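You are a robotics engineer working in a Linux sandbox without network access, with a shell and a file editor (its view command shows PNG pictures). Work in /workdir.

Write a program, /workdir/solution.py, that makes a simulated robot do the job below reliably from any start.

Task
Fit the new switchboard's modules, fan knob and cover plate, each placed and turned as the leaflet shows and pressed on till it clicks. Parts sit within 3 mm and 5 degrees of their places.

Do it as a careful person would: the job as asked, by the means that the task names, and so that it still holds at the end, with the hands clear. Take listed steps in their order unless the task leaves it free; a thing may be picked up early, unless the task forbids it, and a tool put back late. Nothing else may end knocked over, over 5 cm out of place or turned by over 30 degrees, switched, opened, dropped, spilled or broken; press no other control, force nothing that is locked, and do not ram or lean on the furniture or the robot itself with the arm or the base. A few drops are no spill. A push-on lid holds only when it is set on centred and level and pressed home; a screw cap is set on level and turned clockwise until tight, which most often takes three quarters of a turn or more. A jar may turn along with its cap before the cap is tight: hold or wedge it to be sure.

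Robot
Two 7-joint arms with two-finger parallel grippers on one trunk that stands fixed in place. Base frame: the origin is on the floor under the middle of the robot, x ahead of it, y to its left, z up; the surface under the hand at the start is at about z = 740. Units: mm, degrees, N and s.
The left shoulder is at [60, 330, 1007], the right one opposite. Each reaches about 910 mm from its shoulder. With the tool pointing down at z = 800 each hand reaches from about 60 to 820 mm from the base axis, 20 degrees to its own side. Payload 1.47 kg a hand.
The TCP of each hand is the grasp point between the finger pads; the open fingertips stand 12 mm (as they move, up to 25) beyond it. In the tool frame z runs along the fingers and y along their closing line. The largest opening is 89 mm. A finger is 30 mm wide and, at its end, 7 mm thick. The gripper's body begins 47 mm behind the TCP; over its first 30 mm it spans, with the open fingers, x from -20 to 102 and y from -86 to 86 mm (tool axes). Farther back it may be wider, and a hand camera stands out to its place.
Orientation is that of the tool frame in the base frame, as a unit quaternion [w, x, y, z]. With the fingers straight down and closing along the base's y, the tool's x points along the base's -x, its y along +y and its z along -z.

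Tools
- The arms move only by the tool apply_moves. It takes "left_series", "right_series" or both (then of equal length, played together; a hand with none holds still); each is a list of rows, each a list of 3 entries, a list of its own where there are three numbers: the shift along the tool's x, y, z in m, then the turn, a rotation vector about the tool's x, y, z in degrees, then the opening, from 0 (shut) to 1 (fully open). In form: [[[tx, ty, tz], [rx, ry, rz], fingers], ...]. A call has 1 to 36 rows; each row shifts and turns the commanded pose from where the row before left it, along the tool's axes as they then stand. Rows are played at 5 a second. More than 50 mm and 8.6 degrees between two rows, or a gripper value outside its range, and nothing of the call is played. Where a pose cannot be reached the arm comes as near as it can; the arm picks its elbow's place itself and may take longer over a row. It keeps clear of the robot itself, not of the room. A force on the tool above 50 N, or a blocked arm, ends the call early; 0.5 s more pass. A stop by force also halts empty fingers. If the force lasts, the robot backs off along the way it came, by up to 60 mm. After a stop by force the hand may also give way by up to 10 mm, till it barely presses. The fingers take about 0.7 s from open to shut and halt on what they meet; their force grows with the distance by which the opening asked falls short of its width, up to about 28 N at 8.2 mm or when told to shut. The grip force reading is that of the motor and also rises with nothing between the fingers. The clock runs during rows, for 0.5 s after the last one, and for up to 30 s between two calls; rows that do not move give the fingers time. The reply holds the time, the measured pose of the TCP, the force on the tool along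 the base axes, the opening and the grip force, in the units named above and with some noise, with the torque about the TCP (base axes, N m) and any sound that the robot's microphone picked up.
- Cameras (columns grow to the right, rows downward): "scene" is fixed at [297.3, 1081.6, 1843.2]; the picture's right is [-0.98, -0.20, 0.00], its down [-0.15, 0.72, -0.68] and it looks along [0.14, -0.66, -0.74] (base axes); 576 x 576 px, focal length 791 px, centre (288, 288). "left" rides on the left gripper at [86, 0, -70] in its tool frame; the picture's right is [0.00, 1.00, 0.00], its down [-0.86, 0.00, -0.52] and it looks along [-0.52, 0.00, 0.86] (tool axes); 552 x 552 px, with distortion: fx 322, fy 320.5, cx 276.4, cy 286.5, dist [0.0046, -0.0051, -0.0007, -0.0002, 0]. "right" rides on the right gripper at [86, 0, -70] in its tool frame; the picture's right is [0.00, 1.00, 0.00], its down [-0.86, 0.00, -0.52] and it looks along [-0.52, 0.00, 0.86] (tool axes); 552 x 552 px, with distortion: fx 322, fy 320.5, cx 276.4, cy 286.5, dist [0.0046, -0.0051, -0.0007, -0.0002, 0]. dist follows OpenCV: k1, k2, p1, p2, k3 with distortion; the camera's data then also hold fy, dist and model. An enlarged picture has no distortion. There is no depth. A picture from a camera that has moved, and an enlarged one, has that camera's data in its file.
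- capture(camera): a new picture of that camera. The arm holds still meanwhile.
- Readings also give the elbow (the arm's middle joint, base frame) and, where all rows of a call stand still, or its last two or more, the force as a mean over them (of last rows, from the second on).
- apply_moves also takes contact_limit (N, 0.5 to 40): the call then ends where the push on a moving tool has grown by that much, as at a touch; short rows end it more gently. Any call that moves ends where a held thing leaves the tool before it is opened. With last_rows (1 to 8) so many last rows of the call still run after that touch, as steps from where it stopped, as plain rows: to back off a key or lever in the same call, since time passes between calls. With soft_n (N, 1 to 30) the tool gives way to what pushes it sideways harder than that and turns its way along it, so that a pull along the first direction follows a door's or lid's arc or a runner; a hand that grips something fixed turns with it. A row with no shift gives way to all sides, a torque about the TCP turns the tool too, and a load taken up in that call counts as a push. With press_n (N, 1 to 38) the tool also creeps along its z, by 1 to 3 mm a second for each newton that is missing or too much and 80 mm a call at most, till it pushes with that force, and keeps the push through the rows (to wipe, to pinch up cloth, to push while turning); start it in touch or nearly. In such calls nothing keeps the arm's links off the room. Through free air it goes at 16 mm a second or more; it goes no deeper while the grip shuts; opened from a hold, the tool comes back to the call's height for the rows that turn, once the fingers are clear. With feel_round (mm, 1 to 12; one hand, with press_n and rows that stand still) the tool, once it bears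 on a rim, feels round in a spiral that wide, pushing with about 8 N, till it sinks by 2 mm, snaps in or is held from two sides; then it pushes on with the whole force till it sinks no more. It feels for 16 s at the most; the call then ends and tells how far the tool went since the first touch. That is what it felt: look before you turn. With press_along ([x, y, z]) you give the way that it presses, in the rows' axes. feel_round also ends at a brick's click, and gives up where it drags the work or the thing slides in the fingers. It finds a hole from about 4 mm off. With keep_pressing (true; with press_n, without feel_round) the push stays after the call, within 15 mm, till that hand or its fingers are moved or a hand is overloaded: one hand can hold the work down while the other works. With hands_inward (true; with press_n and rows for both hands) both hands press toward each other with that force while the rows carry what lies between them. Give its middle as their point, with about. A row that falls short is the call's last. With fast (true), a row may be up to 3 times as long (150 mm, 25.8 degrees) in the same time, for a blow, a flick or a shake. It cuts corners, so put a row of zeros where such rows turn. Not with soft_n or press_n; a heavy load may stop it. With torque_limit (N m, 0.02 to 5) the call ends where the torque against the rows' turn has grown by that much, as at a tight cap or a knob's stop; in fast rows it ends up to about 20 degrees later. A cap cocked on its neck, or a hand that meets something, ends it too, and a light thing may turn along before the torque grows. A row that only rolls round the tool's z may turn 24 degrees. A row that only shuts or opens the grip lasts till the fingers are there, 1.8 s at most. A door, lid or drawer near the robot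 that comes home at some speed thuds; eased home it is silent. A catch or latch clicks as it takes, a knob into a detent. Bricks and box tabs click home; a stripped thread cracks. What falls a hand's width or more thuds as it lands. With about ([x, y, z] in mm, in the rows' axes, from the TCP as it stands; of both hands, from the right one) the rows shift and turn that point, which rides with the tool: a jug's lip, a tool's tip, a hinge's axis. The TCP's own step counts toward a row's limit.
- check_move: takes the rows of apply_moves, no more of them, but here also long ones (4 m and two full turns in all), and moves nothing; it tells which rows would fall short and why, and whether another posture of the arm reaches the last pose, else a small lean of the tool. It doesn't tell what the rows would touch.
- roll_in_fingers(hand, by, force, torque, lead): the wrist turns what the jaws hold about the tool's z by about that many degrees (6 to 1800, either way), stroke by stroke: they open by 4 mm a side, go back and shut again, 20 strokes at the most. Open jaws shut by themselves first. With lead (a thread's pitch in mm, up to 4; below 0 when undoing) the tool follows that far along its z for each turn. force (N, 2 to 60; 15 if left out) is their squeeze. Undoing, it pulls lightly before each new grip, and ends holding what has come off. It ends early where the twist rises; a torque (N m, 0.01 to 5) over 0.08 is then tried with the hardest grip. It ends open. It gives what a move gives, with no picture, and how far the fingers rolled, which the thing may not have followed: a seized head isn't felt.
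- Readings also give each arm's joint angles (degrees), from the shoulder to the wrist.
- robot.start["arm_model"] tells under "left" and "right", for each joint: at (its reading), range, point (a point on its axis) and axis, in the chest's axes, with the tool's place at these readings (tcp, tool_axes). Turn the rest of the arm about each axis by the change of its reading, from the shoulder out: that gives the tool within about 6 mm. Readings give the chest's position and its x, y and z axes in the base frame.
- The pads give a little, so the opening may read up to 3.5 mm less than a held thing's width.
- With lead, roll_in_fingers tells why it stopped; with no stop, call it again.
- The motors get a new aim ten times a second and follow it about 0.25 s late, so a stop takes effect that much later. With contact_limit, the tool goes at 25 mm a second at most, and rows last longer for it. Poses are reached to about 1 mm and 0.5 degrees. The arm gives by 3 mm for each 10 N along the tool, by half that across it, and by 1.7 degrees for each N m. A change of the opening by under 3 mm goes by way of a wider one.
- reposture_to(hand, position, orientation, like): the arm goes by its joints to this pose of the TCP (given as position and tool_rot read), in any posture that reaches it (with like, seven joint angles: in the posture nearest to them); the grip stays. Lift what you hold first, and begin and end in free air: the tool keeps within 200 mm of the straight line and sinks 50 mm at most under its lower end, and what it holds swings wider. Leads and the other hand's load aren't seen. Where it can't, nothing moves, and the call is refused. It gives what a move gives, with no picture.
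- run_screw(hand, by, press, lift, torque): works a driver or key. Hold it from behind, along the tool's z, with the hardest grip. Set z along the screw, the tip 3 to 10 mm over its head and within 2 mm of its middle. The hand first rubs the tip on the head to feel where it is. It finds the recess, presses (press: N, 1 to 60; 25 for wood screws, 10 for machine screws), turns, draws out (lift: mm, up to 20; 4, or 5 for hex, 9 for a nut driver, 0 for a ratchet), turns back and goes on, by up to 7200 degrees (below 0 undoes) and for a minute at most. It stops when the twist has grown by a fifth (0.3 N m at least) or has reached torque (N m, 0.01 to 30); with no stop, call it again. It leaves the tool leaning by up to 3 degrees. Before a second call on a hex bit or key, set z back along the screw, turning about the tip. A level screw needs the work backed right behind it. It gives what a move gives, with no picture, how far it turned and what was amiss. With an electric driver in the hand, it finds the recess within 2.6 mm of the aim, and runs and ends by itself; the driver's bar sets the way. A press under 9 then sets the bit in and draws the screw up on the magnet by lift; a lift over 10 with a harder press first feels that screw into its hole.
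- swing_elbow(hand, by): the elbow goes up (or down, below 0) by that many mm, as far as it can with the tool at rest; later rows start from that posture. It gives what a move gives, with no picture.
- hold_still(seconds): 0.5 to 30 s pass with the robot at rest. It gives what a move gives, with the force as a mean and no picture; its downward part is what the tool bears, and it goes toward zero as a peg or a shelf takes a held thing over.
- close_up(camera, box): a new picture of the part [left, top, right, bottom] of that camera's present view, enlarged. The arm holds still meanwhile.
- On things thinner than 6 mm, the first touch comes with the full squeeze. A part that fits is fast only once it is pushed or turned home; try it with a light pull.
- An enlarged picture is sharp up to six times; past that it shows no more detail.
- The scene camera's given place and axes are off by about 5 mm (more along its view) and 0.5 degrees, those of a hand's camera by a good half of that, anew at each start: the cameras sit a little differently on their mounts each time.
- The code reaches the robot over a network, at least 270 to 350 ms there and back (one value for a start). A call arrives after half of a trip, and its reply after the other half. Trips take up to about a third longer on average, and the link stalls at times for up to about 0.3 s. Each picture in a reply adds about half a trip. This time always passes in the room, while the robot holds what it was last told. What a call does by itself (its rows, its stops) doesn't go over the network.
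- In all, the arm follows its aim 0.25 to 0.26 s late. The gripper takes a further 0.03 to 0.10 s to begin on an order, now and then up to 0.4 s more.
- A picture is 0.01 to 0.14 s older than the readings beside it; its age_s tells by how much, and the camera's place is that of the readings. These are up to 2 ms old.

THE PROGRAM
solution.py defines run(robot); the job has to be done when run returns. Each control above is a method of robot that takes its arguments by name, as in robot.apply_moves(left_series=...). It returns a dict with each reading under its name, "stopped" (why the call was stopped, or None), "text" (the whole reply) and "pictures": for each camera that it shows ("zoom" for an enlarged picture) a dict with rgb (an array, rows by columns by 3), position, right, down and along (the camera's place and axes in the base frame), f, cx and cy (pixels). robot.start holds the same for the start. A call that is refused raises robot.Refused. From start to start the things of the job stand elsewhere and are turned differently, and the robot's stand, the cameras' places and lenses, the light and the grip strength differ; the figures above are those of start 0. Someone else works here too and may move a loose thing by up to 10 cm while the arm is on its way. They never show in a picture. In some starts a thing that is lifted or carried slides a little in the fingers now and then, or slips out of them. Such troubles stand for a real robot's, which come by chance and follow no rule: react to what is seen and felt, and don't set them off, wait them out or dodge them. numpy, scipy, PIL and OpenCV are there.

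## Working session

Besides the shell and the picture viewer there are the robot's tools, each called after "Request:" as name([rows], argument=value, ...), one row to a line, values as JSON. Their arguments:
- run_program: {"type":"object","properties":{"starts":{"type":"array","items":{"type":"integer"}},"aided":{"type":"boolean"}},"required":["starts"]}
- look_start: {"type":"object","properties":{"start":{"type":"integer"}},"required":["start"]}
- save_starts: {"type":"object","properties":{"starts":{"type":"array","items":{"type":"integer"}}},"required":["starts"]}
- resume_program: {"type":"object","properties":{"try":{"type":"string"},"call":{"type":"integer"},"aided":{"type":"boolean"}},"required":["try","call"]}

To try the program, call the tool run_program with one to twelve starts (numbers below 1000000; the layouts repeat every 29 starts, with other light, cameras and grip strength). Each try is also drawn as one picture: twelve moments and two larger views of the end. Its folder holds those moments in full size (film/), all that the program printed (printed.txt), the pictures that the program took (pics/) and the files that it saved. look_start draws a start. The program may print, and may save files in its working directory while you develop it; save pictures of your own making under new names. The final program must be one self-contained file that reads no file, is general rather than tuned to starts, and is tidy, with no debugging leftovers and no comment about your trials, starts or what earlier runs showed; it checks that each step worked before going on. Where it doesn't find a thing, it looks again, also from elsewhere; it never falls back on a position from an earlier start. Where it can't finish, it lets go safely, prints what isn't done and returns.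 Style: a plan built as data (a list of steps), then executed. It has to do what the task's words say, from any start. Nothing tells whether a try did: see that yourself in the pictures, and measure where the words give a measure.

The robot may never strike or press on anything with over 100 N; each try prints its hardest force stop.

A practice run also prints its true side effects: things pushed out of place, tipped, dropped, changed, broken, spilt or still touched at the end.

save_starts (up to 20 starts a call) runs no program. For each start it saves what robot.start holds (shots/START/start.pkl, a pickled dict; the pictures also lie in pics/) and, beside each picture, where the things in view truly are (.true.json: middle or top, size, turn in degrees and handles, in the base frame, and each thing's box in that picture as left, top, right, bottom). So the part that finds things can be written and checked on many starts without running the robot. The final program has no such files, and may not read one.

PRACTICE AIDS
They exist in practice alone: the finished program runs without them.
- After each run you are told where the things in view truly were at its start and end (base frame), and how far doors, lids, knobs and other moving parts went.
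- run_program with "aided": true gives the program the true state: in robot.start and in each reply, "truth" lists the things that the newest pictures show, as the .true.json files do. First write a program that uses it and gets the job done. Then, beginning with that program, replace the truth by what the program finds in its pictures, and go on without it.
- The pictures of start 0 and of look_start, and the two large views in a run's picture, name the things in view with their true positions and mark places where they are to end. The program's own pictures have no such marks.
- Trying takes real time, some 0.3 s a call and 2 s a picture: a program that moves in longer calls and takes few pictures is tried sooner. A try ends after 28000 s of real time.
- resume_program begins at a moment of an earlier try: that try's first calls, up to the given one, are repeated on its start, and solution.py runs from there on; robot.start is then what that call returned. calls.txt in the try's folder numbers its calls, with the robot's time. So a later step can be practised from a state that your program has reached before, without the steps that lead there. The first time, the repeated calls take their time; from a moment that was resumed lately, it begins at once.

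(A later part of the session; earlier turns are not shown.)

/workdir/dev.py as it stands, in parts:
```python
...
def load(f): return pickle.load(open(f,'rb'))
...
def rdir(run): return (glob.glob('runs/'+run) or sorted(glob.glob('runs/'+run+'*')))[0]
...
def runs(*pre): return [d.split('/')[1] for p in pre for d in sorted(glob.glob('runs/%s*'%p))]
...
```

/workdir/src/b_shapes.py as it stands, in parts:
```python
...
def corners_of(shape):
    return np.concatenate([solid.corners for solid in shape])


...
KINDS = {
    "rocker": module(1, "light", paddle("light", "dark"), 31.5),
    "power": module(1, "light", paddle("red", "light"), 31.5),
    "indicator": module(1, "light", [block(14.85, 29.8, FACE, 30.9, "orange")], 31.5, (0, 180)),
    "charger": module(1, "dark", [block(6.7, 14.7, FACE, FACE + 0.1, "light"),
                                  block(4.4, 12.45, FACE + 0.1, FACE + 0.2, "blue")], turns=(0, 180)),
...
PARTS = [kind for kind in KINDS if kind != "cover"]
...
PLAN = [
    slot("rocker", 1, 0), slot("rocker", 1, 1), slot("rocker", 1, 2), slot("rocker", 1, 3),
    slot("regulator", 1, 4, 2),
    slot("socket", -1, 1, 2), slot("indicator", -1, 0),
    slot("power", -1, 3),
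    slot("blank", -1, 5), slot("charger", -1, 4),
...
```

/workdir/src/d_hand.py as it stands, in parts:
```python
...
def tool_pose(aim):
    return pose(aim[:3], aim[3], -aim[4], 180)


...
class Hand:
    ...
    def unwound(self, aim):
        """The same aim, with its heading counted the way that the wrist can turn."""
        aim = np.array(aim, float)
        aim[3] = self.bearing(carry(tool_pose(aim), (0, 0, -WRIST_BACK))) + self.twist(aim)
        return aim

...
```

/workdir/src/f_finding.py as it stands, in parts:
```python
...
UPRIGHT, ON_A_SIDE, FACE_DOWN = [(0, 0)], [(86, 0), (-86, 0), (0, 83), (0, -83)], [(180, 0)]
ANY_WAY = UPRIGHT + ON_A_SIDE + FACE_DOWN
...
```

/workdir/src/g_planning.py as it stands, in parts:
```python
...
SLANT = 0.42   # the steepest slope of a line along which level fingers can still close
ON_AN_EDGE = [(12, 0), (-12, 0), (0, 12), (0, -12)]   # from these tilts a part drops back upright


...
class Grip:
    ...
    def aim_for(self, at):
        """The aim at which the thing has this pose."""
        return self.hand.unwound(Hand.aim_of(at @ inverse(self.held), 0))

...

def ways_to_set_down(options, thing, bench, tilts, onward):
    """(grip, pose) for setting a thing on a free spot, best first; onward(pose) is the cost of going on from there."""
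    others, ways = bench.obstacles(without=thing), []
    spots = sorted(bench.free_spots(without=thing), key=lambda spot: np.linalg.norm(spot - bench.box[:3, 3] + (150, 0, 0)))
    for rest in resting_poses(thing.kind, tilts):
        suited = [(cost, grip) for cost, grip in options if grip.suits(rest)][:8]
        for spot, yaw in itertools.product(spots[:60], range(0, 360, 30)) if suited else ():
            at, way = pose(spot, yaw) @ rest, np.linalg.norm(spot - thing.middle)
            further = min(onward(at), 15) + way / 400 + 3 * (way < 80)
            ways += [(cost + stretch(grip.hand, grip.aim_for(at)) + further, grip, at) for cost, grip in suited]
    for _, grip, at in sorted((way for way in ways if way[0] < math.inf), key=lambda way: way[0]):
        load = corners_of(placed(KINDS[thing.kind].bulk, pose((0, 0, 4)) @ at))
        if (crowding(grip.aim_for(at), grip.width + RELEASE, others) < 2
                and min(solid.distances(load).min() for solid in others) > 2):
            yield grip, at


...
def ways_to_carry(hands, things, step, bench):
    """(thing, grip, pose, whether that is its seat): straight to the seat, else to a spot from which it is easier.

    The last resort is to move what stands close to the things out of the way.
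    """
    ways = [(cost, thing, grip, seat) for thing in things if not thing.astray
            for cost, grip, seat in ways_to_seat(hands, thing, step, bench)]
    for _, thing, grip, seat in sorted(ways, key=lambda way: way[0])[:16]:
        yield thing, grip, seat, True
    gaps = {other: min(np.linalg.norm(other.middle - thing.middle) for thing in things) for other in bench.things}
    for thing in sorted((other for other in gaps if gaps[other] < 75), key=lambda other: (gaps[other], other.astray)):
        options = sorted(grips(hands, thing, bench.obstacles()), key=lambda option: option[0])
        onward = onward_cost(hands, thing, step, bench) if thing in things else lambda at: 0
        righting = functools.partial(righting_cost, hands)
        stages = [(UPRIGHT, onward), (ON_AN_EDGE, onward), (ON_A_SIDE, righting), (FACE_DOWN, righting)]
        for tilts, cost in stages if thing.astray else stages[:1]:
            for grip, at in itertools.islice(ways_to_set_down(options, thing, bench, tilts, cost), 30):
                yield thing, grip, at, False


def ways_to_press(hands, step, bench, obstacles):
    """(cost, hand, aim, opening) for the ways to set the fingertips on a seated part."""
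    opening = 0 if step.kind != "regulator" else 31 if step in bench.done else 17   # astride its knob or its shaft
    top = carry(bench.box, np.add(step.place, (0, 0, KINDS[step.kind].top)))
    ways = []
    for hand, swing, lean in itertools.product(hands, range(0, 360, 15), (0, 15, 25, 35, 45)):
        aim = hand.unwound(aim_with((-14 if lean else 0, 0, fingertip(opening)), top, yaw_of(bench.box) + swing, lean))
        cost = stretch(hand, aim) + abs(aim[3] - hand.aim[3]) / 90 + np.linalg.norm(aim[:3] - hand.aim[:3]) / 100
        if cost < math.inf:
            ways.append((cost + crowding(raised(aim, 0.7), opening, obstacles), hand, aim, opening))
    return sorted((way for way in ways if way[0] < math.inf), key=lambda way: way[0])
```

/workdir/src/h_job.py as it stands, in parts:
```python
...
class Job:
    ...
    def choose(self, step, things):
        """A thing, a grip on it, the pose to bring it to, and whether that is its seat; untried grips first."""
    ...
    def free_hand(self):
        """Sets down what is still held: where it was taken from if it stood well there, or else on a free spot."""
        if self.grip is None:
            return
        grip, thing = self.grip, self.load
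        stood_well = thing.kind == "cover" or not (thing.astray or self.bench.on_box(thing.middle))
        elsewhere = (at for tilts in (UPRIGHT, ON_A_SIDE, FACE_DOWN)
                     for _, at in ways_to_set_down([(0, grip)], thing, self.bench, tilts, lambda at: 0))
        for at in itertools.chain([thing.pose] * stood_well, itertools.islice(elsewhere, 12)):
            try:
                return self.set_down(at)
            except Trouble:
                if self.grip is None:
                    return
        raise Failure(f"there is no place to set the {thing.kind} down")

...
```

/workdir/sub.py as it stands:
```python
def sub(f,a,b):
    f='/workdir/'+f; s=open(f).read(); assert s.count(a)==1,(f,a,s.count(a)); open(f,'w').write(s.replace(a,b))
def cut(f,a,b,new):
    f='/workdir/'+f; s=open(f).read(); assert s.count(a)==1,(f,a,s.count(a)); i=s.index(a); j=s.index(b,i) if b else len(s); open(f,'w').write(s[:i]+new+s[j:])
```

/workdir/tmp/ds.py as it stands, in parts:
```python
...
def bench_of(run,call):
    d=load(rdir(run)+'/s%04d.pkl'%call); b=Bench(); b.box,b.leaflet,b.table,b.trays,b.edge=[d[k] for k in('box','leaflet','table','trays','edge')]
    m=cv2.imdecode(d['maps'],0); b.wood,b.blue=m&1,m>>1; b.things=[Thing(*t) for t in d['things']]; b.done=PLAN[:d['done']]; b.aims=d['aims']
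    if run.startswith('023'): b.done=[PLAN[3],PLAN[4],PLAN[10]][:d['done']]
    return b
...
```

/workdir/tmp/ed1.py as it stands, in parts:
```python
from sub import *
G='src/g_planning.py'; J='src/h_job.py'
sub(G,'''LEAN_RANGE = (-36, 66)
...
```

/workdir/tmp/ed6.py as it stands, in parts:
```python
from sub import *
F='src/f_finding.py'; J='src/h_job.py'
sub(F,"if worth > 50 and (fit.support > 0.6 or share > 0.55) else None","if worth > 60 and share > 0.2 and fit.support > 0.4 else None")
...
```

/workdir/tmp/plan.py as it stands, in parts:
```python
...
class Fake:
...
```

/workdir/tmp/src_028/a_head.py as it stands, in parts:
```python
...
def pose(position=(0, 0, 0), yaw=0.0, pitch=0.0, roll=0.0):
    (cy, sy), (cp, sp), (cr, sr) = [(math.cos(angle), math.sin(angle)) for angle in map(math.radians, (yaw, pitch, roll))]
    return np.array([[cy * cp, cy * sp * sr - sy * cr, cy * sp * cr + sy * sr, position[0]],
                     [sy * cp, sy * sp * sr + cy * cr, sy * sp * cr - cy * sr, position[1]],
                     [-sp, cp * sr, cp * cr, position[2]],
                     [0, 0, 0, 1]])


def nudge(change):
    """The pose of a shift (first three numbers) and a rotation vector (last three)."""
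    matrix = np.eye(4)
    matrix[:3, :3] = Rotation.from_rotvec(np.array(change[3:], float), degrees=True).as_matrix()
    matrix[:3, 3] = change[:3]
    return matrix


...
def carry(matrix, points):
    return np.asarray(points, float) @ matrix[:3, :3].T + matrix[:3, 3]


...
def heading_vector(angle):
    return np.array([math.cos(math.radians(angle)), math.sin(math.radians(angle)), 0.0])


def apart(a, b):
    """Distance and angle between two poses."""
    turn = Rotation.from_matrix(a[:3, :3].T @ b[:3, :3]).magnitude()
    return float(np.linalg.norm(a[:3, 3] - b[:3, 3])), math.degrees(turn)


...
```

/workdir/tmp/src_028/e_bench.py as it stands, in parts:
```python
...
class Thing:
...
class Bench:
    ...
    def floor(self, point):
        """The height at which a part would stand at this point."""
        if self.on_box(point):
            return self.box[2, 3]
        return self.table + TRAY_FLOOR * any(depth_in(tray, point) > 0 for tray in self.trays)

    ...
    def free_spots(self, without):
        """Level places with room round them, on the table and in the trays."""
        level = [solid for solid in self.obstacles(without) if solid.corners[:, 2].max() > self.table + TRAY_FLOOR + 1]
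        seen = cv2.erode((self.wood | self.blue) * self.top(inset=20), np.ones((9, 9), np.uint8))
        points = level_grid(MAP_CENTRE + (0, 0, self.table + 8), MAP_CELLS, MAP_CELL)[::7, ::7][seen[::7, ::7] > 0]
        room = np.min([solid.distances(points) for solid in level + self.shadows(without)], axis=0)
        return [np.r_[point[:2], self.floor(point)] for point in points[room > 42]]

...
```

```bash
cd /workdir && cat tmp/p3.py; cat hooks.py | head -120; cat src/f_finding.py
```

```text
import sys; sys.path.insert(0,'tmp')
from ds import *
from plan import Fake
st=load('shots/0/start.pkl')
def last(run): return int(sorted(glob.glob(rdir(run)+'/s0*.pkl'))[-1][-8:-4])
for run in sys.argv[1:]:
    run,*c=run.split(':'); call=int(c[0]) if c else last(run)
    job=Job(Fake(st)); b=job.bench=bench_of(run,call); t0=time.process_time()
    for t in b.things: t.astray=t.pose[2,2]<0.99 or bool(b.on_box(t.middle))
    def park(h): h.aim=h.unwound((380,h.shoulder[1]*1.4,1020,0,15)); h.commanded=tool_pose(h.aim); h.parked=True
    job.park=park; job.stand_back=lambda **k:None; job.survey=job.look_closer=job.look_for=lambda *a:None
    for h in job.hands.values(): park(h)
    step=PLAN[len(b.done)]; o=''; job.tried=[]
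    T=job.things_for(step)
    print(run,call,[(t.kind,t.middle.round(),t.pose[2,:3].round(2),len(list(grips(list(job.hands.values()),t,b.obstacles())))) for t in T])
    for _ in range(7):
        try: thing,grip,to,seat=job.choose(step,T)
        except Trouble: o+=' NOWAY'; break
        a=grip.aim_for(thing.pose)
        o+='\n   '+thing.kind[:3]+' %s w%d %s>%s t%.0f'%(grip.hand.side[0],grip.width,a.round(),grip.aim_for(to).round(),math.degrees(math.acos(min(1,to[2,2]))))
        if seat: break
        thing.pose=to if to[2,2]<.9 or to[2,2]>.999 else pose((*to[:2,3],b.floor(to[:3,3])),yaw_of(to)); thing.astray=to[2,2]<.9
    print(o,'%.0fs'%(time.process_time()-t0),flush=True)


# ======== dev hooks
import pickle,time,traceback
np.set_printoptions(suppress=True,precision=1,linewidth=200)
_S=dict(n=0,t=0,calls=0,truth=None,depth=0,pics=0)
def sounds(reply): return " ".join(line for line in reply["text"].splitlines() if line.startswith("heard"))
def _log(*a): print('%3d %6.1f'%(_S['calls'],_S['t']),*a,flush=True)
def _pp(M): return None if M is None else '%s y%.1f t%.1f'%(M[:3,3].round(1),yaw_of(M),math.degrees(math.acos(min(1,M[2,2]))))
def _wrap(owner,name,after=None,before=None):
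    f=owner[name] if isinstance(owner,dict) else getattr(owner,name)
    def g(*a,**k):
        if before: before(*a,**k)
        r=f(*a,**k)
        if after: after(r,*a,**k)
        return r
    if isinstance(owner,dict): owner[name]=g
    else: setattr(owner,name,g)
def _pic(r,h,d):
    _S['pics']+=1; r.n=_S['pics']
    dd=dict(d); dd['rgb']=cv2.imencode('.jpg',d['rgb'],[1,97,cv2.IMWRITE_JPEG_SAMPLING_FACTOR,cv2.IMWRITE_JPEG_SAMPLING_FACTOR_444])[1]
    pickle.dump(dict(data=dd,hand=r.hand_pose,mount=h.mount,tint=np.ones(3) if h.tint is None else h.tint,gap=h.gap,side=h.side,truth=_S['truth'],call=_S['calls']),open('p%03d.pkl'%r.n,'wb'))
_wrap(Hand,'picture',_pic)
def _tr(kind,M):
    T=[t for t in _S['truth'] or [] if kind in t['name'] and 'tray' not in t['name']]
    if not T or M is None: return ''
    t=min(T,key=lambda t:np.linalg.norm(t['centre']-M[:3,3])); c=carry(M,(0,0,t['size'][2]/2 if kind!='grid' else -27))
    return ' | err %s y%.1f tilt%s'%((c-t['centre']).round(1),wrap(yaw_of(M)-t['yaw']),t['tilt'])
def _keep(name,pic,**k): pickle.dump(k,open('a%03d_%s.pkl'%(pic.n,name),'wb'))
G=globals()
def _id(r,p,spot,within,*a,**k):
    _keep('identify',p,spot=spot,within=within,result=r and (r.kind,r.pose)); w,sh,f,kd=identify_.last[0] if hasattr(identify_,'last') else identify.last[0]
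    _log('  identify p%d'%p.n,spot.round(),r and r.kind,_pp(f.pose),'%s w%d sh%.2f sup%.2f'%(kd,w,sh,f.support),_tr(kd,f.pose))
identify_=identify
_wrap(G,'identify',_id)
_wrap(G,'fit_cover',lambda r,p,at:(_keep('cover',p,at=at),_log('  cover p%d'%p.n,_pp(r and r.pose),_tr('cover',r and r.pose))))
_wrap(G,'fit_box',lambda r,p,done,at,*a,**k:(_keep('box',p,at=at,done=len(done),result=r.pose,hidden=[(s.corners) for s in k.get('hidden_by',())]),_log('  box p%d'%p.n,_pp(r.pose),'sup%.2f'%r.support,_tr('grid',r.pose))))
_wrap(G,'find_leaflet',lambda r,p,t:_log('  leaflet p%d'%p.n,_pp(r)))
_wrap(G,'calibrate',lambda r,h,v:_log('  cal',h.side,h.mount.round(2).tolist(),_pp(r)))
_wrap(Job,'check_box',lambda r,j,h:j.grip and _log('  inhand',_tr(j.grip.kind,h.measured@j.grip.held)))
_wrap(Hand,'settle',lambda r,h:_log('   settled',h.measured[:3,3]-h.aim[:3]))
def _ex(r,P,g):
    w,sh,f,kd=examine.last[0]; _log('  examine',[p.n for p in P],r and r.kind,_pp(f.pose),'%s w%d sh%.2f sup%.2f'%(kd,w,sh,f.support),_tr(kd,f.pose))
_wrap(G,'examine',_ex)
_wrap(G,'find_in_mouth',lambda r,P,s,b:_log('  in mouth',[p.n for p in P],r and _pp(inverse(b.seats(s)[0])@r.pose),r and _tr(r.kind,r.pose)))
_wrap(Job,'look_for',before=lambda j,t:_log('  LOOK FOR',t.kind,t.middle))
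_wrap(Job,'press_home',before=lambda j,s,t:_log('  press',s.kind))
def _state(j,*s):
    b=j.bench; pickle.dump(dict(box=b.box,leaflet=b.leaflet,table=b.table,things=[(t.kind,t.pose) for t in b.things],trays=b.trays,done=len(b.done),edge=b.edge,maps=cv2.imencode('.png',b.wood+2*b.blue)[1],aims={k:h.aim for k,h in j.hands.items()}),open('s%04d.pkl'%_S['calls'],'wb'))
_wrap(Job,'choose',before=_state)
_wrap(Job,'carry_out',before=lambda j,s:_log('STEP',len(j.bench.done),s.kind))
_wrap(Job,'choose',lambda r,j,*s:_log(' plan',r[0].kind,_pp(r[0].pose),r[1].hand.side,'w%d'%r[1].width,'pick',r[1].aim_for(r[0].pose).round(),'place',r[1].aim_for(r[2]).round(),'seat' if r[3] else 'RELAY','d%.0f'%(fingertip(r[1].width)-carry(r[1].held,(0,0,KINDS[r[1].kind].waist))[2]),np.round(r[1].hand.reply[r[1].hand.side+'_joint angles'])))
_wrap(Hand,'unwind',lambda r,h:_log('   unwound',h.side,np.round(h.reply[h.side+'_joint angles'])),lambda h:_log('   wound',h.side,np.round(h.reply[h.side+'_joint angles'])))
def _mv(r,h,*w,**k):
    if k.get('touch') or not r:
        _log('   move',h.side[0],'ok' if r else 'SHORT' if not h.reply['stopped'] else 'stop','to',np.array(w[-1]),'off',h.aim_of(h.measured,w[-1][3])-w[-1],'F',np.array(h.reply[h.side+'_contact_force']),'gap',h.gap,sounds(h.reply),
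             '' if r or k.get('touch') else [l for l in h.reply['text'].splitlines() if 'short' in l or 'stop' in l]+[h.reply[h.side+'_joint angles']])
_wrap(Hand,'move',_mv)
_wrap(Hand,'open_to',lambda r,h,o:_log('   grip',round(o),'gap',h.gap,sounds(h.reply)))
_wrap(Hand,'can_follow',lambda r,h,w:r or _log('   cannot',h.side,np.array(w[-1]),_S.get('check','')[:260].replace('\n',' ')))
_wrap(G,'route',lambda r,h,a,b,*x:r or _log('   noroute',h.side,a,b))
_run=run
def _instrument(robot):
    for name in ('apply_moves','capture','close_up','check_move','reposture_to','swing_elbow','hold_still'):
        def after(r,*a,_n=name,**k):
            _S['calls']+=1; _S['t']=r.get('t',_S['t'])
            if r.get('truth'): _S['truth']=r['truth']
            if _n=='check_move': _S['check']=r['text'][r['text'].find('short'):]
            if sounds(r): _log('   SOUND',sounds(r))
        _wrap(robot,name,after)
def run(robot):
    _instrument(robot); t0=time.time()
    try: _run(robot)
    except Exception: traceback.print_exc(file=__import__('sys').stdout)
    print(('.'*999+'\n')*3,end=''); print('real %.0f s, cpu %.0f s, %d pictures'%(time.time()-t0,time.process_time(),_S['pics']))
_wrap(Hand,'feel_round',lambda r,h,w,f:_log('   FEEL',h.measured[:3,3],[l for l in h.reply['text'].splitlines() if not l.startswith(('left','right','chest','t:','truth'))][:4]))
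_wrap(Job,'press',lambda r,j,s,t,f:_log('   pressed',s.kind,'above %.1f'%r,dict(j.sounds)))
# ---------------------------------------------------------------- finding things in pictures

PLATE_COLOUR = np.array([0.93, 0.99, 1.02])
# The ways in which a part can lie, as pitch and roll.
UPRIGHT, ON_A_SIDE, FACE_DOWN = [(0, 0)], [(86, 0), (-86, 0), (0, 83), (0, -83)], [(180, 0)]
ANY_WAY = UPRIGHT + ON_A_SIDE + FACE_DOWN


def spot_box(picture, done, near, within, yaws):
    """Roughly where the box is, or None."""
    guesses = [(None, [BOX_BASE] + box_shape(done), pose(near, yaw)) for yaw in yaws]
    _, share, _, at = match([picture], guesses, near, within, radius=200, cell=4, rim=0)[0]
    return at if share > 0.3 else None


def fit_box(picture, done, at, slack, turns=(0,), depth=1.5, hidden_by=()):
    """The box's exact pose, from a guess that may be off by slack.

    Its long edges and its rows of holes also match fairly well further along, so those places are compared too.
    """
    def fitted(guess, ranges, grain):
        guess = scan(picture, shape, guess, ranges, grain, spacing=4, hidden_by=hidden_by)
        return refine([picture], shape, guess, (4, 4, depth, 0.25 * depth, 0.25 * depth, 2), (2.5, 1.5, 0.8), spacing=2.5, hidden_by=hidden_by)

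    shape, fits = box_shape(done), []
    for turn in turns:
        first = fitted(at @ pose(yaw=turn), [span(slack, 2), span(slack, 2), span(depth - 1.5, 6), [0], [0], span(0.6 * slack, 1.5)], 2)
        fits += [first] + [fitted(levelled(first.pose) @ pose((shift, 0, 0)), [span(12, 1), span(1, 1)] + [[0]] * 4, 1) for shift in span(4 * PITCH, PITCH)]
    return max(fits, key=lambda fit: fit.evidence)


def levelled(matrix):
    return pose(matrix[:3, 3], yaw_of(matrix))


def calibrate(hand, views):
    """Finds the camera's errors from pictures of the box, each with the pose at which it shows it."""
    def misses(values):
        found = [values[:3] / 3, values[3:6] / 0.4]
        for picture, seen in views:
            camera = picture.hand_pose @ CAMERA_ON_TOOL @ nudge(values[:6])
            error = inverse(pose(values[6:9], values[9])) @ camera @ inverse(picture.pose) @ seen
            found += [error[:3, 3] / 0.4, Rotation.from_matrix(error[:3, :3]).as_rotvec(degrees=True) / 0.2]
        return np.concatenate(found)

    seen = views[0][1]
    values = least_squares(misses, np.r_[hand.mount, seen[:3, 3], yaw_of(seen)], loss="soft_l1", f_scale=2).x
    colours = []
    for picture, seen in views:
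        pixels = picture.project(carry(seen, [(x, y, 0) for x in span(60, 5) for y in (-5, 0, 5)]))
        columns, rows = pixels[picture.shows(pixels)].astype(int).T
        colours += list(picture.data["rgb"][rows, columns])
    hand.mount, hand.tint = values[:6], np.median(colours, axis=0) / PLATE_COLOUR
    return pose(values[6:9], values[9])


def find_leaflet(picture, table):
    """The middle of the leaflet's lower edge, or None."""
    shape = [block(490, 70, 0, 0.1, "wood"), leaflet_part(155, "nothing"), leaflet_part(30, "light")]
    at = pose((850, 50, table), -90)
    for within, turn, step in ((260, 50, 5), (40, 6, 2)):
        guesses = [(None, shape, at @ pose(yaw=yaw)) for yaw in span(turn, step)]
        _, share, _, at = match([picture], guesses, at[:3, 3], within, radius=270, cell=5, rim=0)[0]
    fit = refine([picture], [LEAFLET], at, (15, 8, 0.1, 0.1, 0.1, 3), (14, 8, 4, 2), spacing=6)
    return fit.pose if share > 0.25 and fit.support > 0.6 else None


def resting_poses(kind, tilts):
    """A part's poses on the level, with its middle over the origin, for these pitches and rolls."""
    for pitch, roll in tilts:
        turned = pose(pitch=pitch, roll=roll)
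        corners = carry(turned, corners_of(KINDS[kind].bulk))
        middle = (corners.min(axis=0) + corners.max(axis=0)) / 2
        yield pose((-middle[0], -middle[1], -corners[:, 2].min())) @ turned


def along_pointer(picture, at):
    """The knob's pose, turned to where its white pointer is seen."""
    grid = level_grid((0, 0, KINDS["knob"].top), 70, 0.2)
    tone = cv2.remap(picture.tones[0], np.float32(picture.project(carry(at, grid)) - 0.5), None, cv2.INTER_LINEAR)
    light = cv2.morphologyEx(tone, cv2.MORPH_TOPHAT, np.ones((19, 19), np.uint8)) * (np.hypot(grid[..., 0], grid[..., 1]) < 11.2)
    count, labels = cv2.connectedComponents(np.uint8(light > 0.5 * np.percentile(light, 99)))
    points = grid[labels == max(range(1, count), key=lambda label: light[labels == label].sum(), default=0)][:, :2]
    line = np.linalg.svd(points - points.mean(axis=0), full_matrices=False)[2][0]
    x, y = line * np.sign(line @ points.mean(axis=0))
    return at @ pose(yaw=math.degrees(math.atan2(-x, y)))


def judge(pictures, kind, at, freedom, hidden_by=()):
    """Fits a guess to the edges. Returns its worth, its share of the best match of colours, and the fit."""
    shape, pivot = KINDS[kind].shape, pose(carry(at, (0, 0, KINDS[kind].waist)))
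    pointer_shows = kind == "knob" and at[2, 2] > 0.9
    if pointer_shows:
        at = along_pointer(pictures[0], refine(pictures, KNOB, at, freedom, (3, 2), pivot).pose)
    fit = refine(pictures, shape, at, freedom, (3, 2, 1.2, 0.7), pivot, 1.2, hidden_by)
    if pointer_shows:
        fit.pose = along_pointer(pictures[0], fit.pose)
    area, share = match(pictures, [(kind, shape, fit.pose)], pivot[:3, 3], 0, radius=44, cell=0.8)[0][:2]
    marks = np.mean([marks_seen(picture, shape, fit.pose) for picture in pictures])
    return fit.evidence + area / 8 + 80 * marks, share, fit


def likeliest(pictures, kinds, tilts, spots, within, count):
    """The kinds and poses near these spots that match the pictures' colours best and differ from each other."""
    rests = [(kind, rest) for kind in kinds for rest in resting_poses(kind, tilts)]
    matches, chosen = [], []
    for spot in spots:
        guesses = [(kind, KINDS[kind].shape, pose(spot, yaw) @ rest) for kind, rest in rests for yaw in range(0, 360, 15)]
        matches += match(pictures, guesses, spot + (0, 0, 20), within, radius=44, cell=1.5 if len(spots) == 1 else 2.5)
    for _, _, kind, at in sorted(matches, key=lambda entry: -entry[0]):
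        if len(chosen) < count and not any(kind == rival and np.less(apart(at, other), (12, 40)).all() for rival, other in chosen):
            chosen.append((kind, at))
    return chosen


def identify(picture, spot, within):
    """The part that stands upright near a spot on the table, or None."""
    judged = [(*judge([picture], kind, at, (3, 3, 1.5, 0.05, 0.05, 6)), kind)
              for kind, at in likeliest([picture], PARTS, UPRIGHT, [spot], within, 14)]
    worth, share, fit, kind = max(judged, key=lambda entry: entry[0])
    return Thing(kind, fit.pose) if fit.support > 0.6 and (share > 0.25 or worth > 250 or fit.support > 0.9) else None


def examine(pictures, guesses):
    """The part that pictures from several sides show near one of the guesses (kind, pose), or None."""
    judged, nearby = [], [span(6, 1.5), span(6, 1.5), [0], [0], [0], span(8, 4)]
    for _ in range(3):
        for kind, at in guesses:
            pivot = pose(carry(at, (0, 0, KINDS[kind].waist)))
            for start in (at, scan(pictures[0], KINDS[kind].shape, at, nearby, 1.5, pivot)):
                judged.append((*judge(pictures, kind, start, (3, 3, 2, 5, 5, 6)), kind))
        worth, share, fit, kind = max(judged, key=lambda entry: entry[0])
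        if fit.support > 0.7 or share < 0.25:
            break
        # It may lean on something, or have sunk into a hole.
        pivot = pose(carry(fit.pose, (0, 0, 15)), yaw_of(fit.pose))
        guesses = [(kind, pivot @ pose((0, 0, -sunk), 0, pitch, roll) @ inverse(pivot) @ fit.pose)
                   for sunk in (0, 8) for pitch, roll in ((0, 0), (20, 0), (-20, 0), (0, 20), (0, -20))]
    return Thing(kind, fit.pose, astray=True) if worth > 60 and share > 0.2 and fit.support > 0.4 else None


def unexplained(picture, bench):
    """The picture with the box's grey plate for its ground, and without what the box accounts for."""
    pixels = picture.project(carry(bench.box, [(x, y, 0) for x in span(100, 5) for y in (-64, 0, 64)]))
    columns, rows = np.clip(pixels, 0, picture.size - 1).astype(int).T
    shade = np.log((picture.tones[0] + 8) / (np.median(picture.tones[0][rows, columns]) + 8))
    neutral, other = picture.looks[..., :2].sum(axis=2), copy.copy(picture)
    other.looks = np.float32(np.dstack([neutral * ramp(shade, 0.15, 0.35), neutral * ramp(-shade, 0.15, 0.3), picture.looks[..., 2:]]))
    expected = np.zeros_like(other.looks)
    for solid in placed(box_shape(bench.done)[2:], bench.box):
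        cv2.fillConvexPoly(expected, np.int32(picture.hull(solid.corners)[1]), GAINS[solid.paint][:4])
    other.clear = picture.clear * ((other.looks * expected).sum(axis=2) < 0.4)
    return other


def find_on_box(pictures, kind, bench):
    """A part that lies loose on the box's plate or on the fitted parts, or None."""
    tiles = [(x, y, z) for x in (-84, -28, 28, 84) for y in (-50, 0, 50) for z in (0, 10) if z == 0 or (abs(x) < 50 and bench.done)]
    changes = [unexplained(picture, bench) for picture in pictures]
    return examine(pictures, likeliest(changes, [kind], ANY_WAY, carry(bench.box, tiles), 30, 16))


def find_in_mouth(pictures, step, bench):
    """The step's part, if it sits squarely in its place; else None."""
    shape, seat = KINDS[step.kind].shape[step.place[2] < 0:], bench.seats(step)[0]
    fits = [refine(pictures, KNOB if step.kind == "knob" else shape, seat @ pose((0, 0, height)), (1, 1, 3, 1, 1, 1.5), (2, 1.2, 0.7))
            for height in range(0, KINDS[step.kind].let_go[1] + 1, 4)]
    fit = max(fits, key=lambda fit: fit.support)
    at = along_pointer(pictures[0], fit.pose) if step.kind == "knob" else fit.pose
    marks = np.mean([marks_seen(picture, shape, at) for picture in pictures])
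    return Thing(step.kind, at) if fit.support > 0.55 and marks > -0.2 else None


def spot_cover(picture, near, within):
    """Roughly where the cover is, or None."""
    guesses = [(None, KINDS["cover"].shape, pose(near, yaw)) for yaw in range(0, 180, 5)]
    _, share, _, at = match([picture], guesses, near + (0, 0, 8), within, radius=150, cell=4, rim=12)[0]
    return at if share > 0.25 else None


def fit_cover(picture, at):
    shape = KINDS["cover"].shape
    at = scan(picture, shape, at, [span(8, 2), span(8, 2), [-10, -5, 0, 5], [0], [0], span(4.5, 1.5)], 2, spacing=4)
    fit = refine([picture], shape, at, (4, 4, 5, 3, 3, 2), (4, 3, 2, 1.2, 0.8), spacing=3)
    return Thing("cover", fit.pose) if fit.support > 0.6 else None


def still_there(picture, thing):
    """False if the picture shows the thing's place without it."""
    if not picture.shows(picture.project(corners_of(placed(KINDS[thing.kind].bulk, thing.pose))), 5).all():
        return True
    radius, cell = (150, 4) if thing.kind == "cover" else (44, 1.5)
    return match([picture], [(None, KINDS[thing.kind].shape, thing.pose)], thing.middle, 4, radius, cell)[0][1] > 0.15


def odd_spot(picture, bench, passed_over):
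    """A place on the table where the picture shows something small that is not known yet, or None."""
    unknown = copy.copy(picture)
    unknown.clear = picture.clear.copy()
    unknown.blank_out(bench.standing(), margin=3)
    centre = MAP_CENTRE + (0, 0, bench.table)
    grid = level_grid(centre, MAP_CELLS, MAP_CELL)
    stuff = unknown.from_above(picture.looks, centre, MAP_CELLS, MAP_CELL)[0][..., :3].sum(axis=2) * bench.top(inset=8)
    peaks = cv2.GaussianBlur(stuff, (0, 0), 9 / MAP_CELL) - cv2.GaussianBlur(stuff, (0, 0), 45 / MAP_CELL)
    for spot in passed_over:
        peaks[np.linalg.norm(grid - picture.onto_plane(spot + (0, 0, 20), bench.table), axis=2) < 32] = 0
    if peaks.max() < 0.2:
        return None
    peak = grid[np.unravel_index(peaks.argmax(), peaks.shape)]
    weights = stuff * (np.linalg.norm(grid - peak, axis=2) < 30)
    spot = picture.onto_plane((grid * weights[..., None]).sum(axis=(0, 1)) / weights.sum(), bench.table + 20)
    return np.r_[spot[:2], bench.floor(spot)]
```

```bash
cd /workdir && cat tmp/plan.py | head -60; cat tmp/ds.py | head -40; cat sub.py; cat build.py; cat py
```

```text
# offline planner test: plan.py [layouts...]
from dev import *
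class Fake:
    class Refused(Exception): pass
    def __init__(s,st): s.start=st
    def check_move(s,**k): return {'text':''}
def setup(s):
    st=load(f'shots/{s}/start.pkl'); job=Job(Fake(st)); b=job.bench; T={}
    for c in ['scene','right','left']:
        try: d=json.load(open(f'shots/{s}/pics/000_{c}.true.json'))
        except: continue
        for t in d['things']: T[t['name'],tuple(t['centre'])]=t
    b.wood[:]=1; xs=[]
    for t in T.values():
        n=t['name']; c=np.array(t['centre'])
        if n=='grid box': b.box=pose(c+(0,0,27),t['yaw'])
        elif 'leaflet' in n: b.leaflet=pose((*c[:2],740),t['yaw'])@pose((0,-95,0))
        elif 'tray' in n: b.trays.append(np.float32(carry(pose(c,t['yaw']),[(i*t['size'][0]/2,j*t['size'][1]/2,0) for i,j in((-1,-1),(1,-1),(1,1),(-1,1))])[:,:2]))
        else:
            k=[k for k in KINDS if k in n]
            if k:
                at=pose((*c[:2],t['foot_top_z'][0]),t['yaw'])
                if t['tilt']>45: at=at@list(resting_poses(k[0],ON_A_SIDE))[0]
                b.things.append(Thing(k[0],at,t["tilt"]>45))
        if 'leaflet' not in n: xs.append(c[0])
    x0=min(xs)-45; b.edge=np.float32([(x0,-560),(1100,-560),(1100,800),(x0,800)])
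    def park(h):
        h.aim=h.unwound((380,h.shoulder[1]*1.4,1020,0,15)); h.commanded=tool_pose(h.aim); h.parked=True
    job.park=park; job.survey=job.look_closer=job.look_for=lambda *a:None; job.stand_back=lambda **k:None
    for h in job.hands.values(): park(h)
    return job
if __name__=='__main__':
  for s in [int(a) for a in sys.argv[1:]] or range(29):
    job=setup(s); b=job.bench; out=[]; t0=time.process_time()
    if b.box is None: print(s,'no box'); continue
    for step in PLAN:
        job.tried=[]; o=step.kind[:4]+':'
        for _ in range(4):
            try: thing,grip,at,seat=job.choose(step,job.things_for(step))
            except (Trouble,Failure) as e: o+='?' if 'seen' in str(e) else 'NOWAY'; thing=None; break
            a=grip.aim_for(thing.pose); d=fingertip(grip.width)-carry(grip.held,(0,0,KINDS[thing.kind].waist))[2]
            o+='%s%d/%d%s'%(grip.hand.side[0],grip.width//10,a[4],'s' if d<6 else '')
            h=grip.hand; h.aim=raised(grip.aim_for(at),42); h.commanded=tool_pose(h.aim); h.parked=False
            thing.pose=at if at[2,2]<.9 or at[2,2]>.999 else pose((*at[:2,3],b.floor(at[:3,3])),yaw_of(at)); thing.astray=at[2,2]<.9
            if seat: break
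            o+='>'
        if thing: b.things.remove(thing)
        b.done.append(step); out.append(o)
    print(s,b.box[:2,3],' '.join(out),'%.0fs'%(time.process_time()-t0),flush=True)
from dev import *
import re
def drops():
    out=[]
    for run in runs('023'):
        L=open(rdir(run)+'/printed.txt').read().splitlines()
        for i,l in enumerate(L):
            if 'SHOTS' in l:
                ns=eval(l[l.index('['):]); out.append(dict(run=run,where=l.split()[3],ns=ns,kind=L[i+1].split()[3],call=int(l.split()[0])))
    return out
def bench_of(run,call):
    d=load(rdir(run)+'/s%04d.pkl'%call); b=Bench(); b.box,b.leaflet,b.table,b.trays,b.edge=[d[k] for k in('box','leaflet','table','trays','edge')]
    m=cv2.imdecode(d['maps'],0); b.wood,b.blue=m&1,m>>1; b.things=[Thing(*t) for t in d['things']]; b.done=PLAN[:d['done']]; b.aims=d['aims']
    if run.startswith('023'): b.done=[PLAN[3],PLAN[4],PLAN[10]][:d['done']]
    return b
if __name__=='__main__':
    D=drops()
    sheet([bgr(rp(d['run'],d['ns'][0])) for d in D if d['where']=='table'],7,180,'tmp/o.png')
    last={d['run']:d for d in D if d['where']=='box'}
    sheet([bgr(rp(d['run'],d['ns'][0])) for d in last.values()],3,420,'tmp/o2.png'); print(len(D))
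def sub(f,a,b):
    f='/workdir/'+f; s=open(f).read(); assert s.count(a)==1,(f,a,s.count(a)); open(f,'w').write(s.replace(a,b))
def cut(f,a,b,new):
    f='/workdir/'+f; s=open(f).read(); assert s.count(a)==1,(f,a,s.count(a)); i=s.index(a); j=s.index(b,i) if b else len(s); open(f,'w').write(s[:i]+new+s[j:])
import glob,sys
s=''.join(open(f).read() for f in sorted(glob.glob('/workdir/src/*.py')))
if '--dev' in sys.argv:
    s=s.replace('    return Thing(kind, fit.pose) if fit.support > 0.6 and (sh','    identify.last = sorted(judged, key=lambda entry: -entry[0])\n    return Thing(kind, fit.pose) if fit.support > 0.6 and (sh').replace('    return Thing(kind, fit.pose, astray=True)','    examine.last = sorted(judged, key=lambda entry: -entry[0])\n    return Thing(kind, fit.pose, astray=True)')
    s+=open('/workdir/hooks.py').read()
for a in sys.argv[1:]:
    if a.endswith('.py'): s+='\n'+open(a).read()
open('/workdir/solution.py','w').write(s); compile(s,'solution.py','exec'); print(len(s.splitlines()),'lines')
#!/bin/bash
cd /workdir; PYTHONPATH=/workdir:$PYTHONPATH exec python3 "$@"
```

```bash
cd /workdir && cp -r src tmp/src_030 && cat > tmp/ed.py <<'EOF'
from sub import *
cut('src/f_finding.py','def resting_poses(kind, tilts):','def along_pointer','''def on_the_level(kind, turned):
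    """The pose of a part that is turned like this, touches the level and has its middle over the origin."""
    corners = carry(turned, corners_of(KINDS[kind].bulk))
    middle = (corners.min(axis=0) + corners.max(axis=0)) / 2
    return pose((-middle[0], -middle[1], -corners[:, 2].min())) @ turned


def resting_poses(kind, tilts, rocked=0.0):
    """A part's poses for these pitches and rolls; or rocked onto its edges, by this share of what would topple it."""
    for pitch, roll in tilts:
        rest = on_the_level(kind, pose(pitch=pitch, roll=roll))
        corners = carry(rest, corners_of(KINDS[kind].bulk))
        for way in range(0, 360, 90) if rocked else (0,):
            toppling = math.atan2((corners[corners[:, 2] < 3] @ heading_vector(way)).max(), corners[:, 2].max() / 2)
            yield on_the_level(kind, nudge(np.r_[0, 0, 0, rocked * math.degrees(toppling) * heading_vector(way + 90)]) @ rest)


''')
sub('src/g_planning.py','ON_AN_EDGE = [(12, 0), (-12, 0), (0, 12), (0, -12)]   # from these tilts a part drops back upright\n',
 '# How a part is set down, best first. The hand cannot always turn it all the way; it drops the rest from an edge.\nSET_DOWNS = [(UPRIGHT, 0), (UPRIGHT, 0.3), (UPRIGHT, 0.6), (ON_A_SIDE, 0), (ON_A_SIDE, 0.6), (FACE_DOWN, 0)]\n')
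sub('src/g_planning.py','def ways_to_set_down(options, thing, bench, tilts, onward):','def ways_to_set_down(options, thing, bench, lie, onward):')
sub('src/g_planning.py','for rest in resting_poses(thing.kind, tilts):','for rest in resting_poses(thing.kind, *lie):')
cut('src/g_planning.py','        righting = functools.partial','def ways_to_press','''        for lie in SET_DOWNS if thing.astray else SET_DOWNS[:1]:
            cost = onward if lie[0] is UPRIGHT else functools.partial(righting_cost, hands)
            for grip, at in itertools.islice(ways_to_set_down(options, thing, bench, lie, cost), 30):
                yield thing, grip, at, False


''')
sub('src/h_job.py','''        elsewhere = (at for tilts in (UPRIGHT, ON_A_SIDE, FACE_DOWN)
                     for _, at in ways_to_set_down([(0, grip)], thing, self.bench, tilts, lambda at: 0))''','''        elsewhere = (at for lie in SET_DOWNS for _, at in ways_to_set_down([(0, grip)], thing, self.bench, lie, lambda at: 0))''')
EOF
./py tmp/ed.py && cat > tmp/p4.py <<'EOF'
# every kind, every lie: how many relays till the seat?   p4.py seed count [kinds]
import sys; sys.path.insert(0,'tmp')
from ds import *
from plan import Fake
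import random
st=load('shots/0/start.pkl')
rnd=random.Random(int(sys.argv[1])); kinds=sys.argv[3:] or PARTS
R=[r for b in ('027','030') for r in runs(b)]
def drop(kind,to,b):
    rest=max(resting_poses(kind,ANY_WAY),key=lambda r:r[2,:3]@to[2,:3])
    mid=carry(to,(0,0,7 if kind=='knob' else 15))
    best=min((pose((*mid[:2],b.floor(mid)),y)@rest for y in range(360)),key=lambda m:apart(m,to)[1])
    return best
for n in range(int(sys.argv[2])):
    run=rnd.choice(R); kind=kinds[n%len(kinds)]; k=[i for i,s in enumerate(PLAN) if s.kind==kind][-1]
    calls=[int(f[-8:-4]) for f in sorted(glob.glob(rdir(run)+'/s0*.pkl')) if load(f)['done']==k]
    if not calls: continue
    job=Job(Fake(st)); b=job.bench=bench_of(run,calls[0]); t0=time.process_time()
    b.things=[t for t in b.things if t.kind!=kind]
    spots=[s for s in b.free_spots(None) if np.linalg.norm(s[:2]-b.box[:2,3])<330 and s[0]<800]
    tilt=rnd.choice(ON_A_SIDE+FACE_DOWN*2); spot=rnd.choice(spots)
    thing=Thing(kind,pose(spot,rnd.uniform(0,360))@list(resting_poses(kind,[tilt]))[0],True); b.things.append(thing)
    def park(h): h.aim=h.unwound((380,h.shoulder[1]*1.4,1020,0,15)); h.commanded=tool_pose(h.aim); h.parked=True
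    job.park=park; job.stand_back=lambda **k:None; job.survey=job.look_closer=job.look_for=lambda *a:None
    for h in job.hands.values(): park(h)
    step=PLAN[k]; o=''; job.tried=[]; seat=False
    for _ in range(6):
        try: th,grip,to,seat=job.choose(step,[thing])
        except Trouble: o+=' NOWAY'; break
        a=grip.aim_for(th.pose)
        o+=' | %s%s w%d L%d>%d t%.0f'%('' if th is thing else 'other ',grip.hand.side[0],grip.width,a[4],grip.aim_for(to)[4],math.degrees(math.acos(min(1,to[2,2]))))
        if seat: break
        th.pose=drop(th.kind,to,b) if th.kind!='cover' else to; th.astray=th.pose[2,2]<.9
    print('OK  ' if seat else 'FAIL',run,kind,tilt,spot[:2],o,'%.0fs'%(time.process_time()-t0),flush=True)
EOF
export OMP_NUM_THREADS=1; (timeout 560 ./py tmp/p4.py 1 30 knob > tmp/p4a.txt 2>&1 & timeout 560 ./py tmp/p4.py 2 40 rocker regulator socket blank > tmp/p4b.txt 2>&1; wait); cat tmp/p4a.txt tmp/p4b.txt
```

```text
OK   027_start240 knob (180, 0) [772. 332.]  | l w26 L45>-30 t105 | l w26 L45>-22 t18 | l w26 L0>0 t0 23s
OK   027_start239 knob (0, -83) [ 716. -172.]  | r w26 L15>-31 t36 | l w26 L0>0 t0 30s
OK   030_start300 knob (-86, 0) [ 548. -172.]  | r w26 L0>49 t36 | l w26 L0>0 t0 38s
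OK   030_start300 knob (0, -83) [464. 248.]  | l w26 L0>46 t36 | l w26 L0>0 t0 38s
OK   027_start235 rocker (86, 0) [ 576. -172.]  | l w44 L52>-34 t0 | l w44 L0>0 t0 4s
OK   027_start242 regulator (180, 0) [436.  80.]  | l w38 L62>-31 t86 | l w44 L-29>56 t0 | l w44 L0>0 t0 10s
OK   027_start244 socket (180, 0) [ 688. -284.]  | r w38 L62>-31 t86 | r w44 L-29>56 t0 | r w44 L0>0 t0 9s
OK   027_start242 blank (0, -83) [772. 304.]  | l w21 L52>-31 t0 | l w44 L0>0 t0 3s
OK   030_start311 rocker (0, 83) [520. 164.]  | r w21 L52>-31 t0 | r w44 L24>24 t0 4s
OK   030_start311 regulator (0, 83) [ 660. -256.]  | r w44 L-24>59 t0 | r w44 L12>12 t0 3s
OK   027_start251 socket (0, -83) [492. 108.]  | l w44 L-30>53 t0 | l w44 L0>0 t0 3s
OK   030_start303 blank (180, 0) [ 464. -172.]  | l w18 L62>-35 t83 | l w21 L-29>53 t0 | r w44 L0>0 t0 13s
OK   027_start246 rocker (-86, 0) [ 604. -256.]  | r w44 L57>-28 t0 | l w44 L0>0 t0 4s
OK   027_start242 regulator (-86, 0) [464. 276.]  | l w44 L-29>56 t0 | l w44 L0>0 t0 4s
OK   030_start311 socket (180, 0) [548. 164.]  | r w38 L62>-32 t86 | l w44 L-11>57 t16 | l w44 L0>0 t0 11s
OK   030_start305 blank (0, -83) [492. 276.]  | l w21 L-30>53 t0 | l w44 L0>0 t0 3s
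OK   027_start251 rocker (180, 0) [492.  52.]  | l w18 L61>-35 t83 | l w21 L-24>58 t0 | l w44 L12>12 t0 7s
OK   030_start305 regulator (-86, 0) [492. 108.]  | l w44 L-24>62 t0 | l w44 L12>12 t0 3s
OK   030_start305 socket (180, 0) [492. 192.]  | r w38 L62>-32 t86 | l w44 L-24>62 t0 | l w44 L0>0 t0 10s
OK   027_start248 blank (0, -83) [520. 276.]  | l w21 L-12>55 t16 | l w44 L0>0 t0 4s
OK   027_start251 rocker (180, 0) [464. 220.]  | r w18 L62>-35 t83 | l w21 L-24>59 t0 | l w44 L11>11 t0 12s
OK   030_start305 regulator (0, 83) [464. 220.]  | l w44 L52>-31 t0 | l w44 L12>12 t0 4s
OK   030_start313 socket (180, 0) [660. 332.]  | l w38 L62>-31 t86 | l w44 L52>-34 t0 | l w44 L0>0 t0 8s
OK   027_start246 blank (0, 83) [ 576. -200.]  | r w21 L52>-30 t0 | r w44 L0>0 t0 4s
OK   030_start321 rocker (0, 83) [520.  80.]  | l w21 L-12>55 t15 | l w44 L12>12 t0 4s
OK   030_start311 regulator (180, 0) [492. 164.]  | l w38 L62>-31 t86 | l w44 L-24>62 t0 | r w44 L12>12 t0 10s
OK   030_start321 socket (180, 0) [492.  52.]  | l w38 L62>-31 t86 | l w44 L-29>56 t0 | l w44 L0>0 t0 12s
OK   027_start244 blank (0, -83) [436. 136.]  | l w21 L52>-31 t0 | l w44 L0>0 t0 5s
OK   030_start336 rocker (180, 0) [ 604. -200.]  | r w18 L61>-35 t83 | r w21 L-30>53 t0 | l w44 L0>0 t0 11s
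OK   027_start250 regulator (180, 0) [ 548. -144.]  | r w38 L62>-32 t86 | r w44 L-24>62 t0 | l w44 L0>0 t0 11s
OK   027_start244 socket (180, 0) [ 688. -228.]  | r w38 L62>-32 t86 | r w44 L-24>62 t0 | r w44 L0>0 t0 8s
OK   030_start326 blank (86, 0) [ 744. -200.]  | r w44 L52>-34 t0 | l w44 L0>0 t0 4s
OK   030_start336 rocker (86, 0) [492. 332.]  | l w44 L-24>62 t0 | l w44 L0>0 t0 4s
OK   027_start248 regulator (-86, 0) [744. 444.]  | l w44 L57>-29 t0 | l w44 L0>0 t0 4s
OK   027_start235 socket (0, -83) [772. 332.]  | l w44 L14>14 t83 | l w44 L-24>58 t0 | r w44 L0>0 t0 7s
OK   027_start235 blank (0, 83) [436.  80.]  | l w21 L-12>55 t16 | l w44 L0>0 t0 4s
OK   030_start336 rocker (86, 0) [ 632. -200.]  | r w44 L-23>62 t0 | l w44 L0>0 t0 3s
OK   027_start238 regulator (86, 0) [ 548. -172.]  | r w44 L-29>56 t0 | l w44 L0>0 t0 3s
OK   027_start232 socket (0, 83) [744. 164.]  | l w44 L14>14 t83 | l w44 L-24>58 t0 | l w44 L0>0 t0 7s
OK   027_start242 blank (180, 0) [ 604. -144.]  | r w18 L62>-35 t83 | l w21 L52>-31 t0 | r w44 L0>0 t0 11s
OK   027_start232 rocker (0, -83) [744. 360.]  | l w21 L-29>53 t0 | l w44 L0>0 t0 5s
OK   027_start246 regulator (-86, 0) [ 604. -256.]  | l w44 L62>-24 t0 | l w44 L0>0 t0 5s
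OK   030_start321 socket (180, 0) [492. 248.]  | r w38 L62>-31 t86 | l w44 L-11>57 t16 | l w44 L0>0 t0 11s
OK   027_start249 blank (0, 83) [464. 164.]  | l w21 L-24>58 t0 | l w44 L0>0 t0 4s
```

```bash
cd /workdir && export OMP_NUM_THREADS=1; cat > tmp/prof.py <<'EOF'
import cProfile,pstats,sys,signal
sys.argv=['p4','1','6','knob']
def h(*a): raise KeyboardInterrupt
signal.signal(signal.SIGALRM,h); signal.alarm(330)
pr=cProfile.Profile(); pr.enable()
try: exec(open('tmp/p4.py').read())
except KeyboardInterrupt: import traceback; traceback.print_exc(); print(run,kind,tilt,spot,o)
pr.disable(); pstats.Stats(pr).sort_stats('cumtime').print_stats(22)
EOF
./py tmp/prof.py 2>&1 | cut -c1-170 | tail -70
```

```text
OK   027_start240 knob (180, 0) [772. 332.]  | l w26 L45>-30 t105 | l w26 L45>-22 t18 | l w26 L0>0 t0 35s
OK   027_start239 knob (0, -83) [ 716. -172.]  | r w26 L15>-31 t36 | l w26 L0>0 t0 47s
OK   030_start300 knob (-86, 0) [ 548. -172.]  | r w26 L0>49 t36 | l w26 L0>0 t0 56s
OK   030_start300 knob (0, -83) [464. 248.]  | l w26 L0>46 t36 | l w26 L0>0 t0 54s
Traceback (most recent call last):
  File "/workdir/tmp/prof.py", line 6, in <module>
    try: exec(open('tmp/p4.py').read())
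         ~~~~^^^^^^^^^^^^^^^^^^^^^^^^^^
  File "<string>", line 28, in <module>
  File "<string>", line 1505, in choose
  File "<string>", line 1240, in ways_to_carry
  File "<string>", line 1201, in ways_to_set_down
  File "<string>", line 1222, in righting_cost
  File "<string>", line 1222, in <genexpr>
  File "<string>", line 1115, in stretch
  File "<string>", line 592, in comfortable
  File "<string>", line 587, in spare_reach
  File "/workdir/tmp/prof.py", line 3, in h
    def h(*a): raise KeyboardInterrupt
               ^^^^^^^^^^^^^^^^^^^^^^^
KeyboardInterrupt
027_start232 knob (180, 0) [716.  276.  739.1]  | l w26 L0>0 t180
         110467454 function calls (110450229 primitive calls) in 329.989 seconds

   Ordered by: cumulative time
   List reduced from 2691 to 22 due to restriction <22>

   ncalls  tottime  percall  cumtime  percall filename:lineno(function)
    541/1    0.178    0.000  330.000  330.000 {built-in method builtins.exec}
       11    0.002    0.000  326.668   29.697 <string>:1501(choose)
       21    0.030    0.001  325.354   15.493 <string>:1225(ways_to_carry)
       33    3.671    0.111  299.826    9.086 <string>:1193(ways_to_set_down)
   164021    2.665    0.000  147.582    0.001 {built-in method builtins.min}
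    78034    0.518    0.000  139.335    0.002 <string>:724(clearance)
    74664    0.498    0.000  133.510    0.002 <string>:1120(crowding)
  3152868    4.942    0.000  131.297    0.000 <string>:726(<genexpr>)
  3076357   83.092    0.000  109.084    0.000 <string>:103(distances)
   361679    2.084    0.000   88.675    0.000 <string>:1113(stretch)
   391952    3.415    0.000   72.381    0.000 <string>:1132(aim_for)
   533413    2.455    0.000   67.605    0.000 <string>:589(comfortable)
   704742    6.216    0.000   50.796    0.000 <string>:585(spare_reach)
  1141269    2.632    0.000   45.830    0.000 <string>:51(inverse)
  2655251    5.352    0.000   43.379    0.000 <string>:512(tool_pose)
  2764247   20.010    0.000   40.504    0.000 <string>:35(pose)
  6183433   33.429    0.000   33.429    0.000 {method 'reduce' of 'numpy.ufunc' objects}
   935570    3.416    0.000   31.304    0.000 <string>:575(twist)
    11520    0.268    0.000   31.251    0.003 <string>:1216(<lambda>)
  2843561   26.990    0.000   30.693    0.000 <string>:55(carry)
   391972    2.280    0.000   29.668    0.000 <string>:579(unwound)
```

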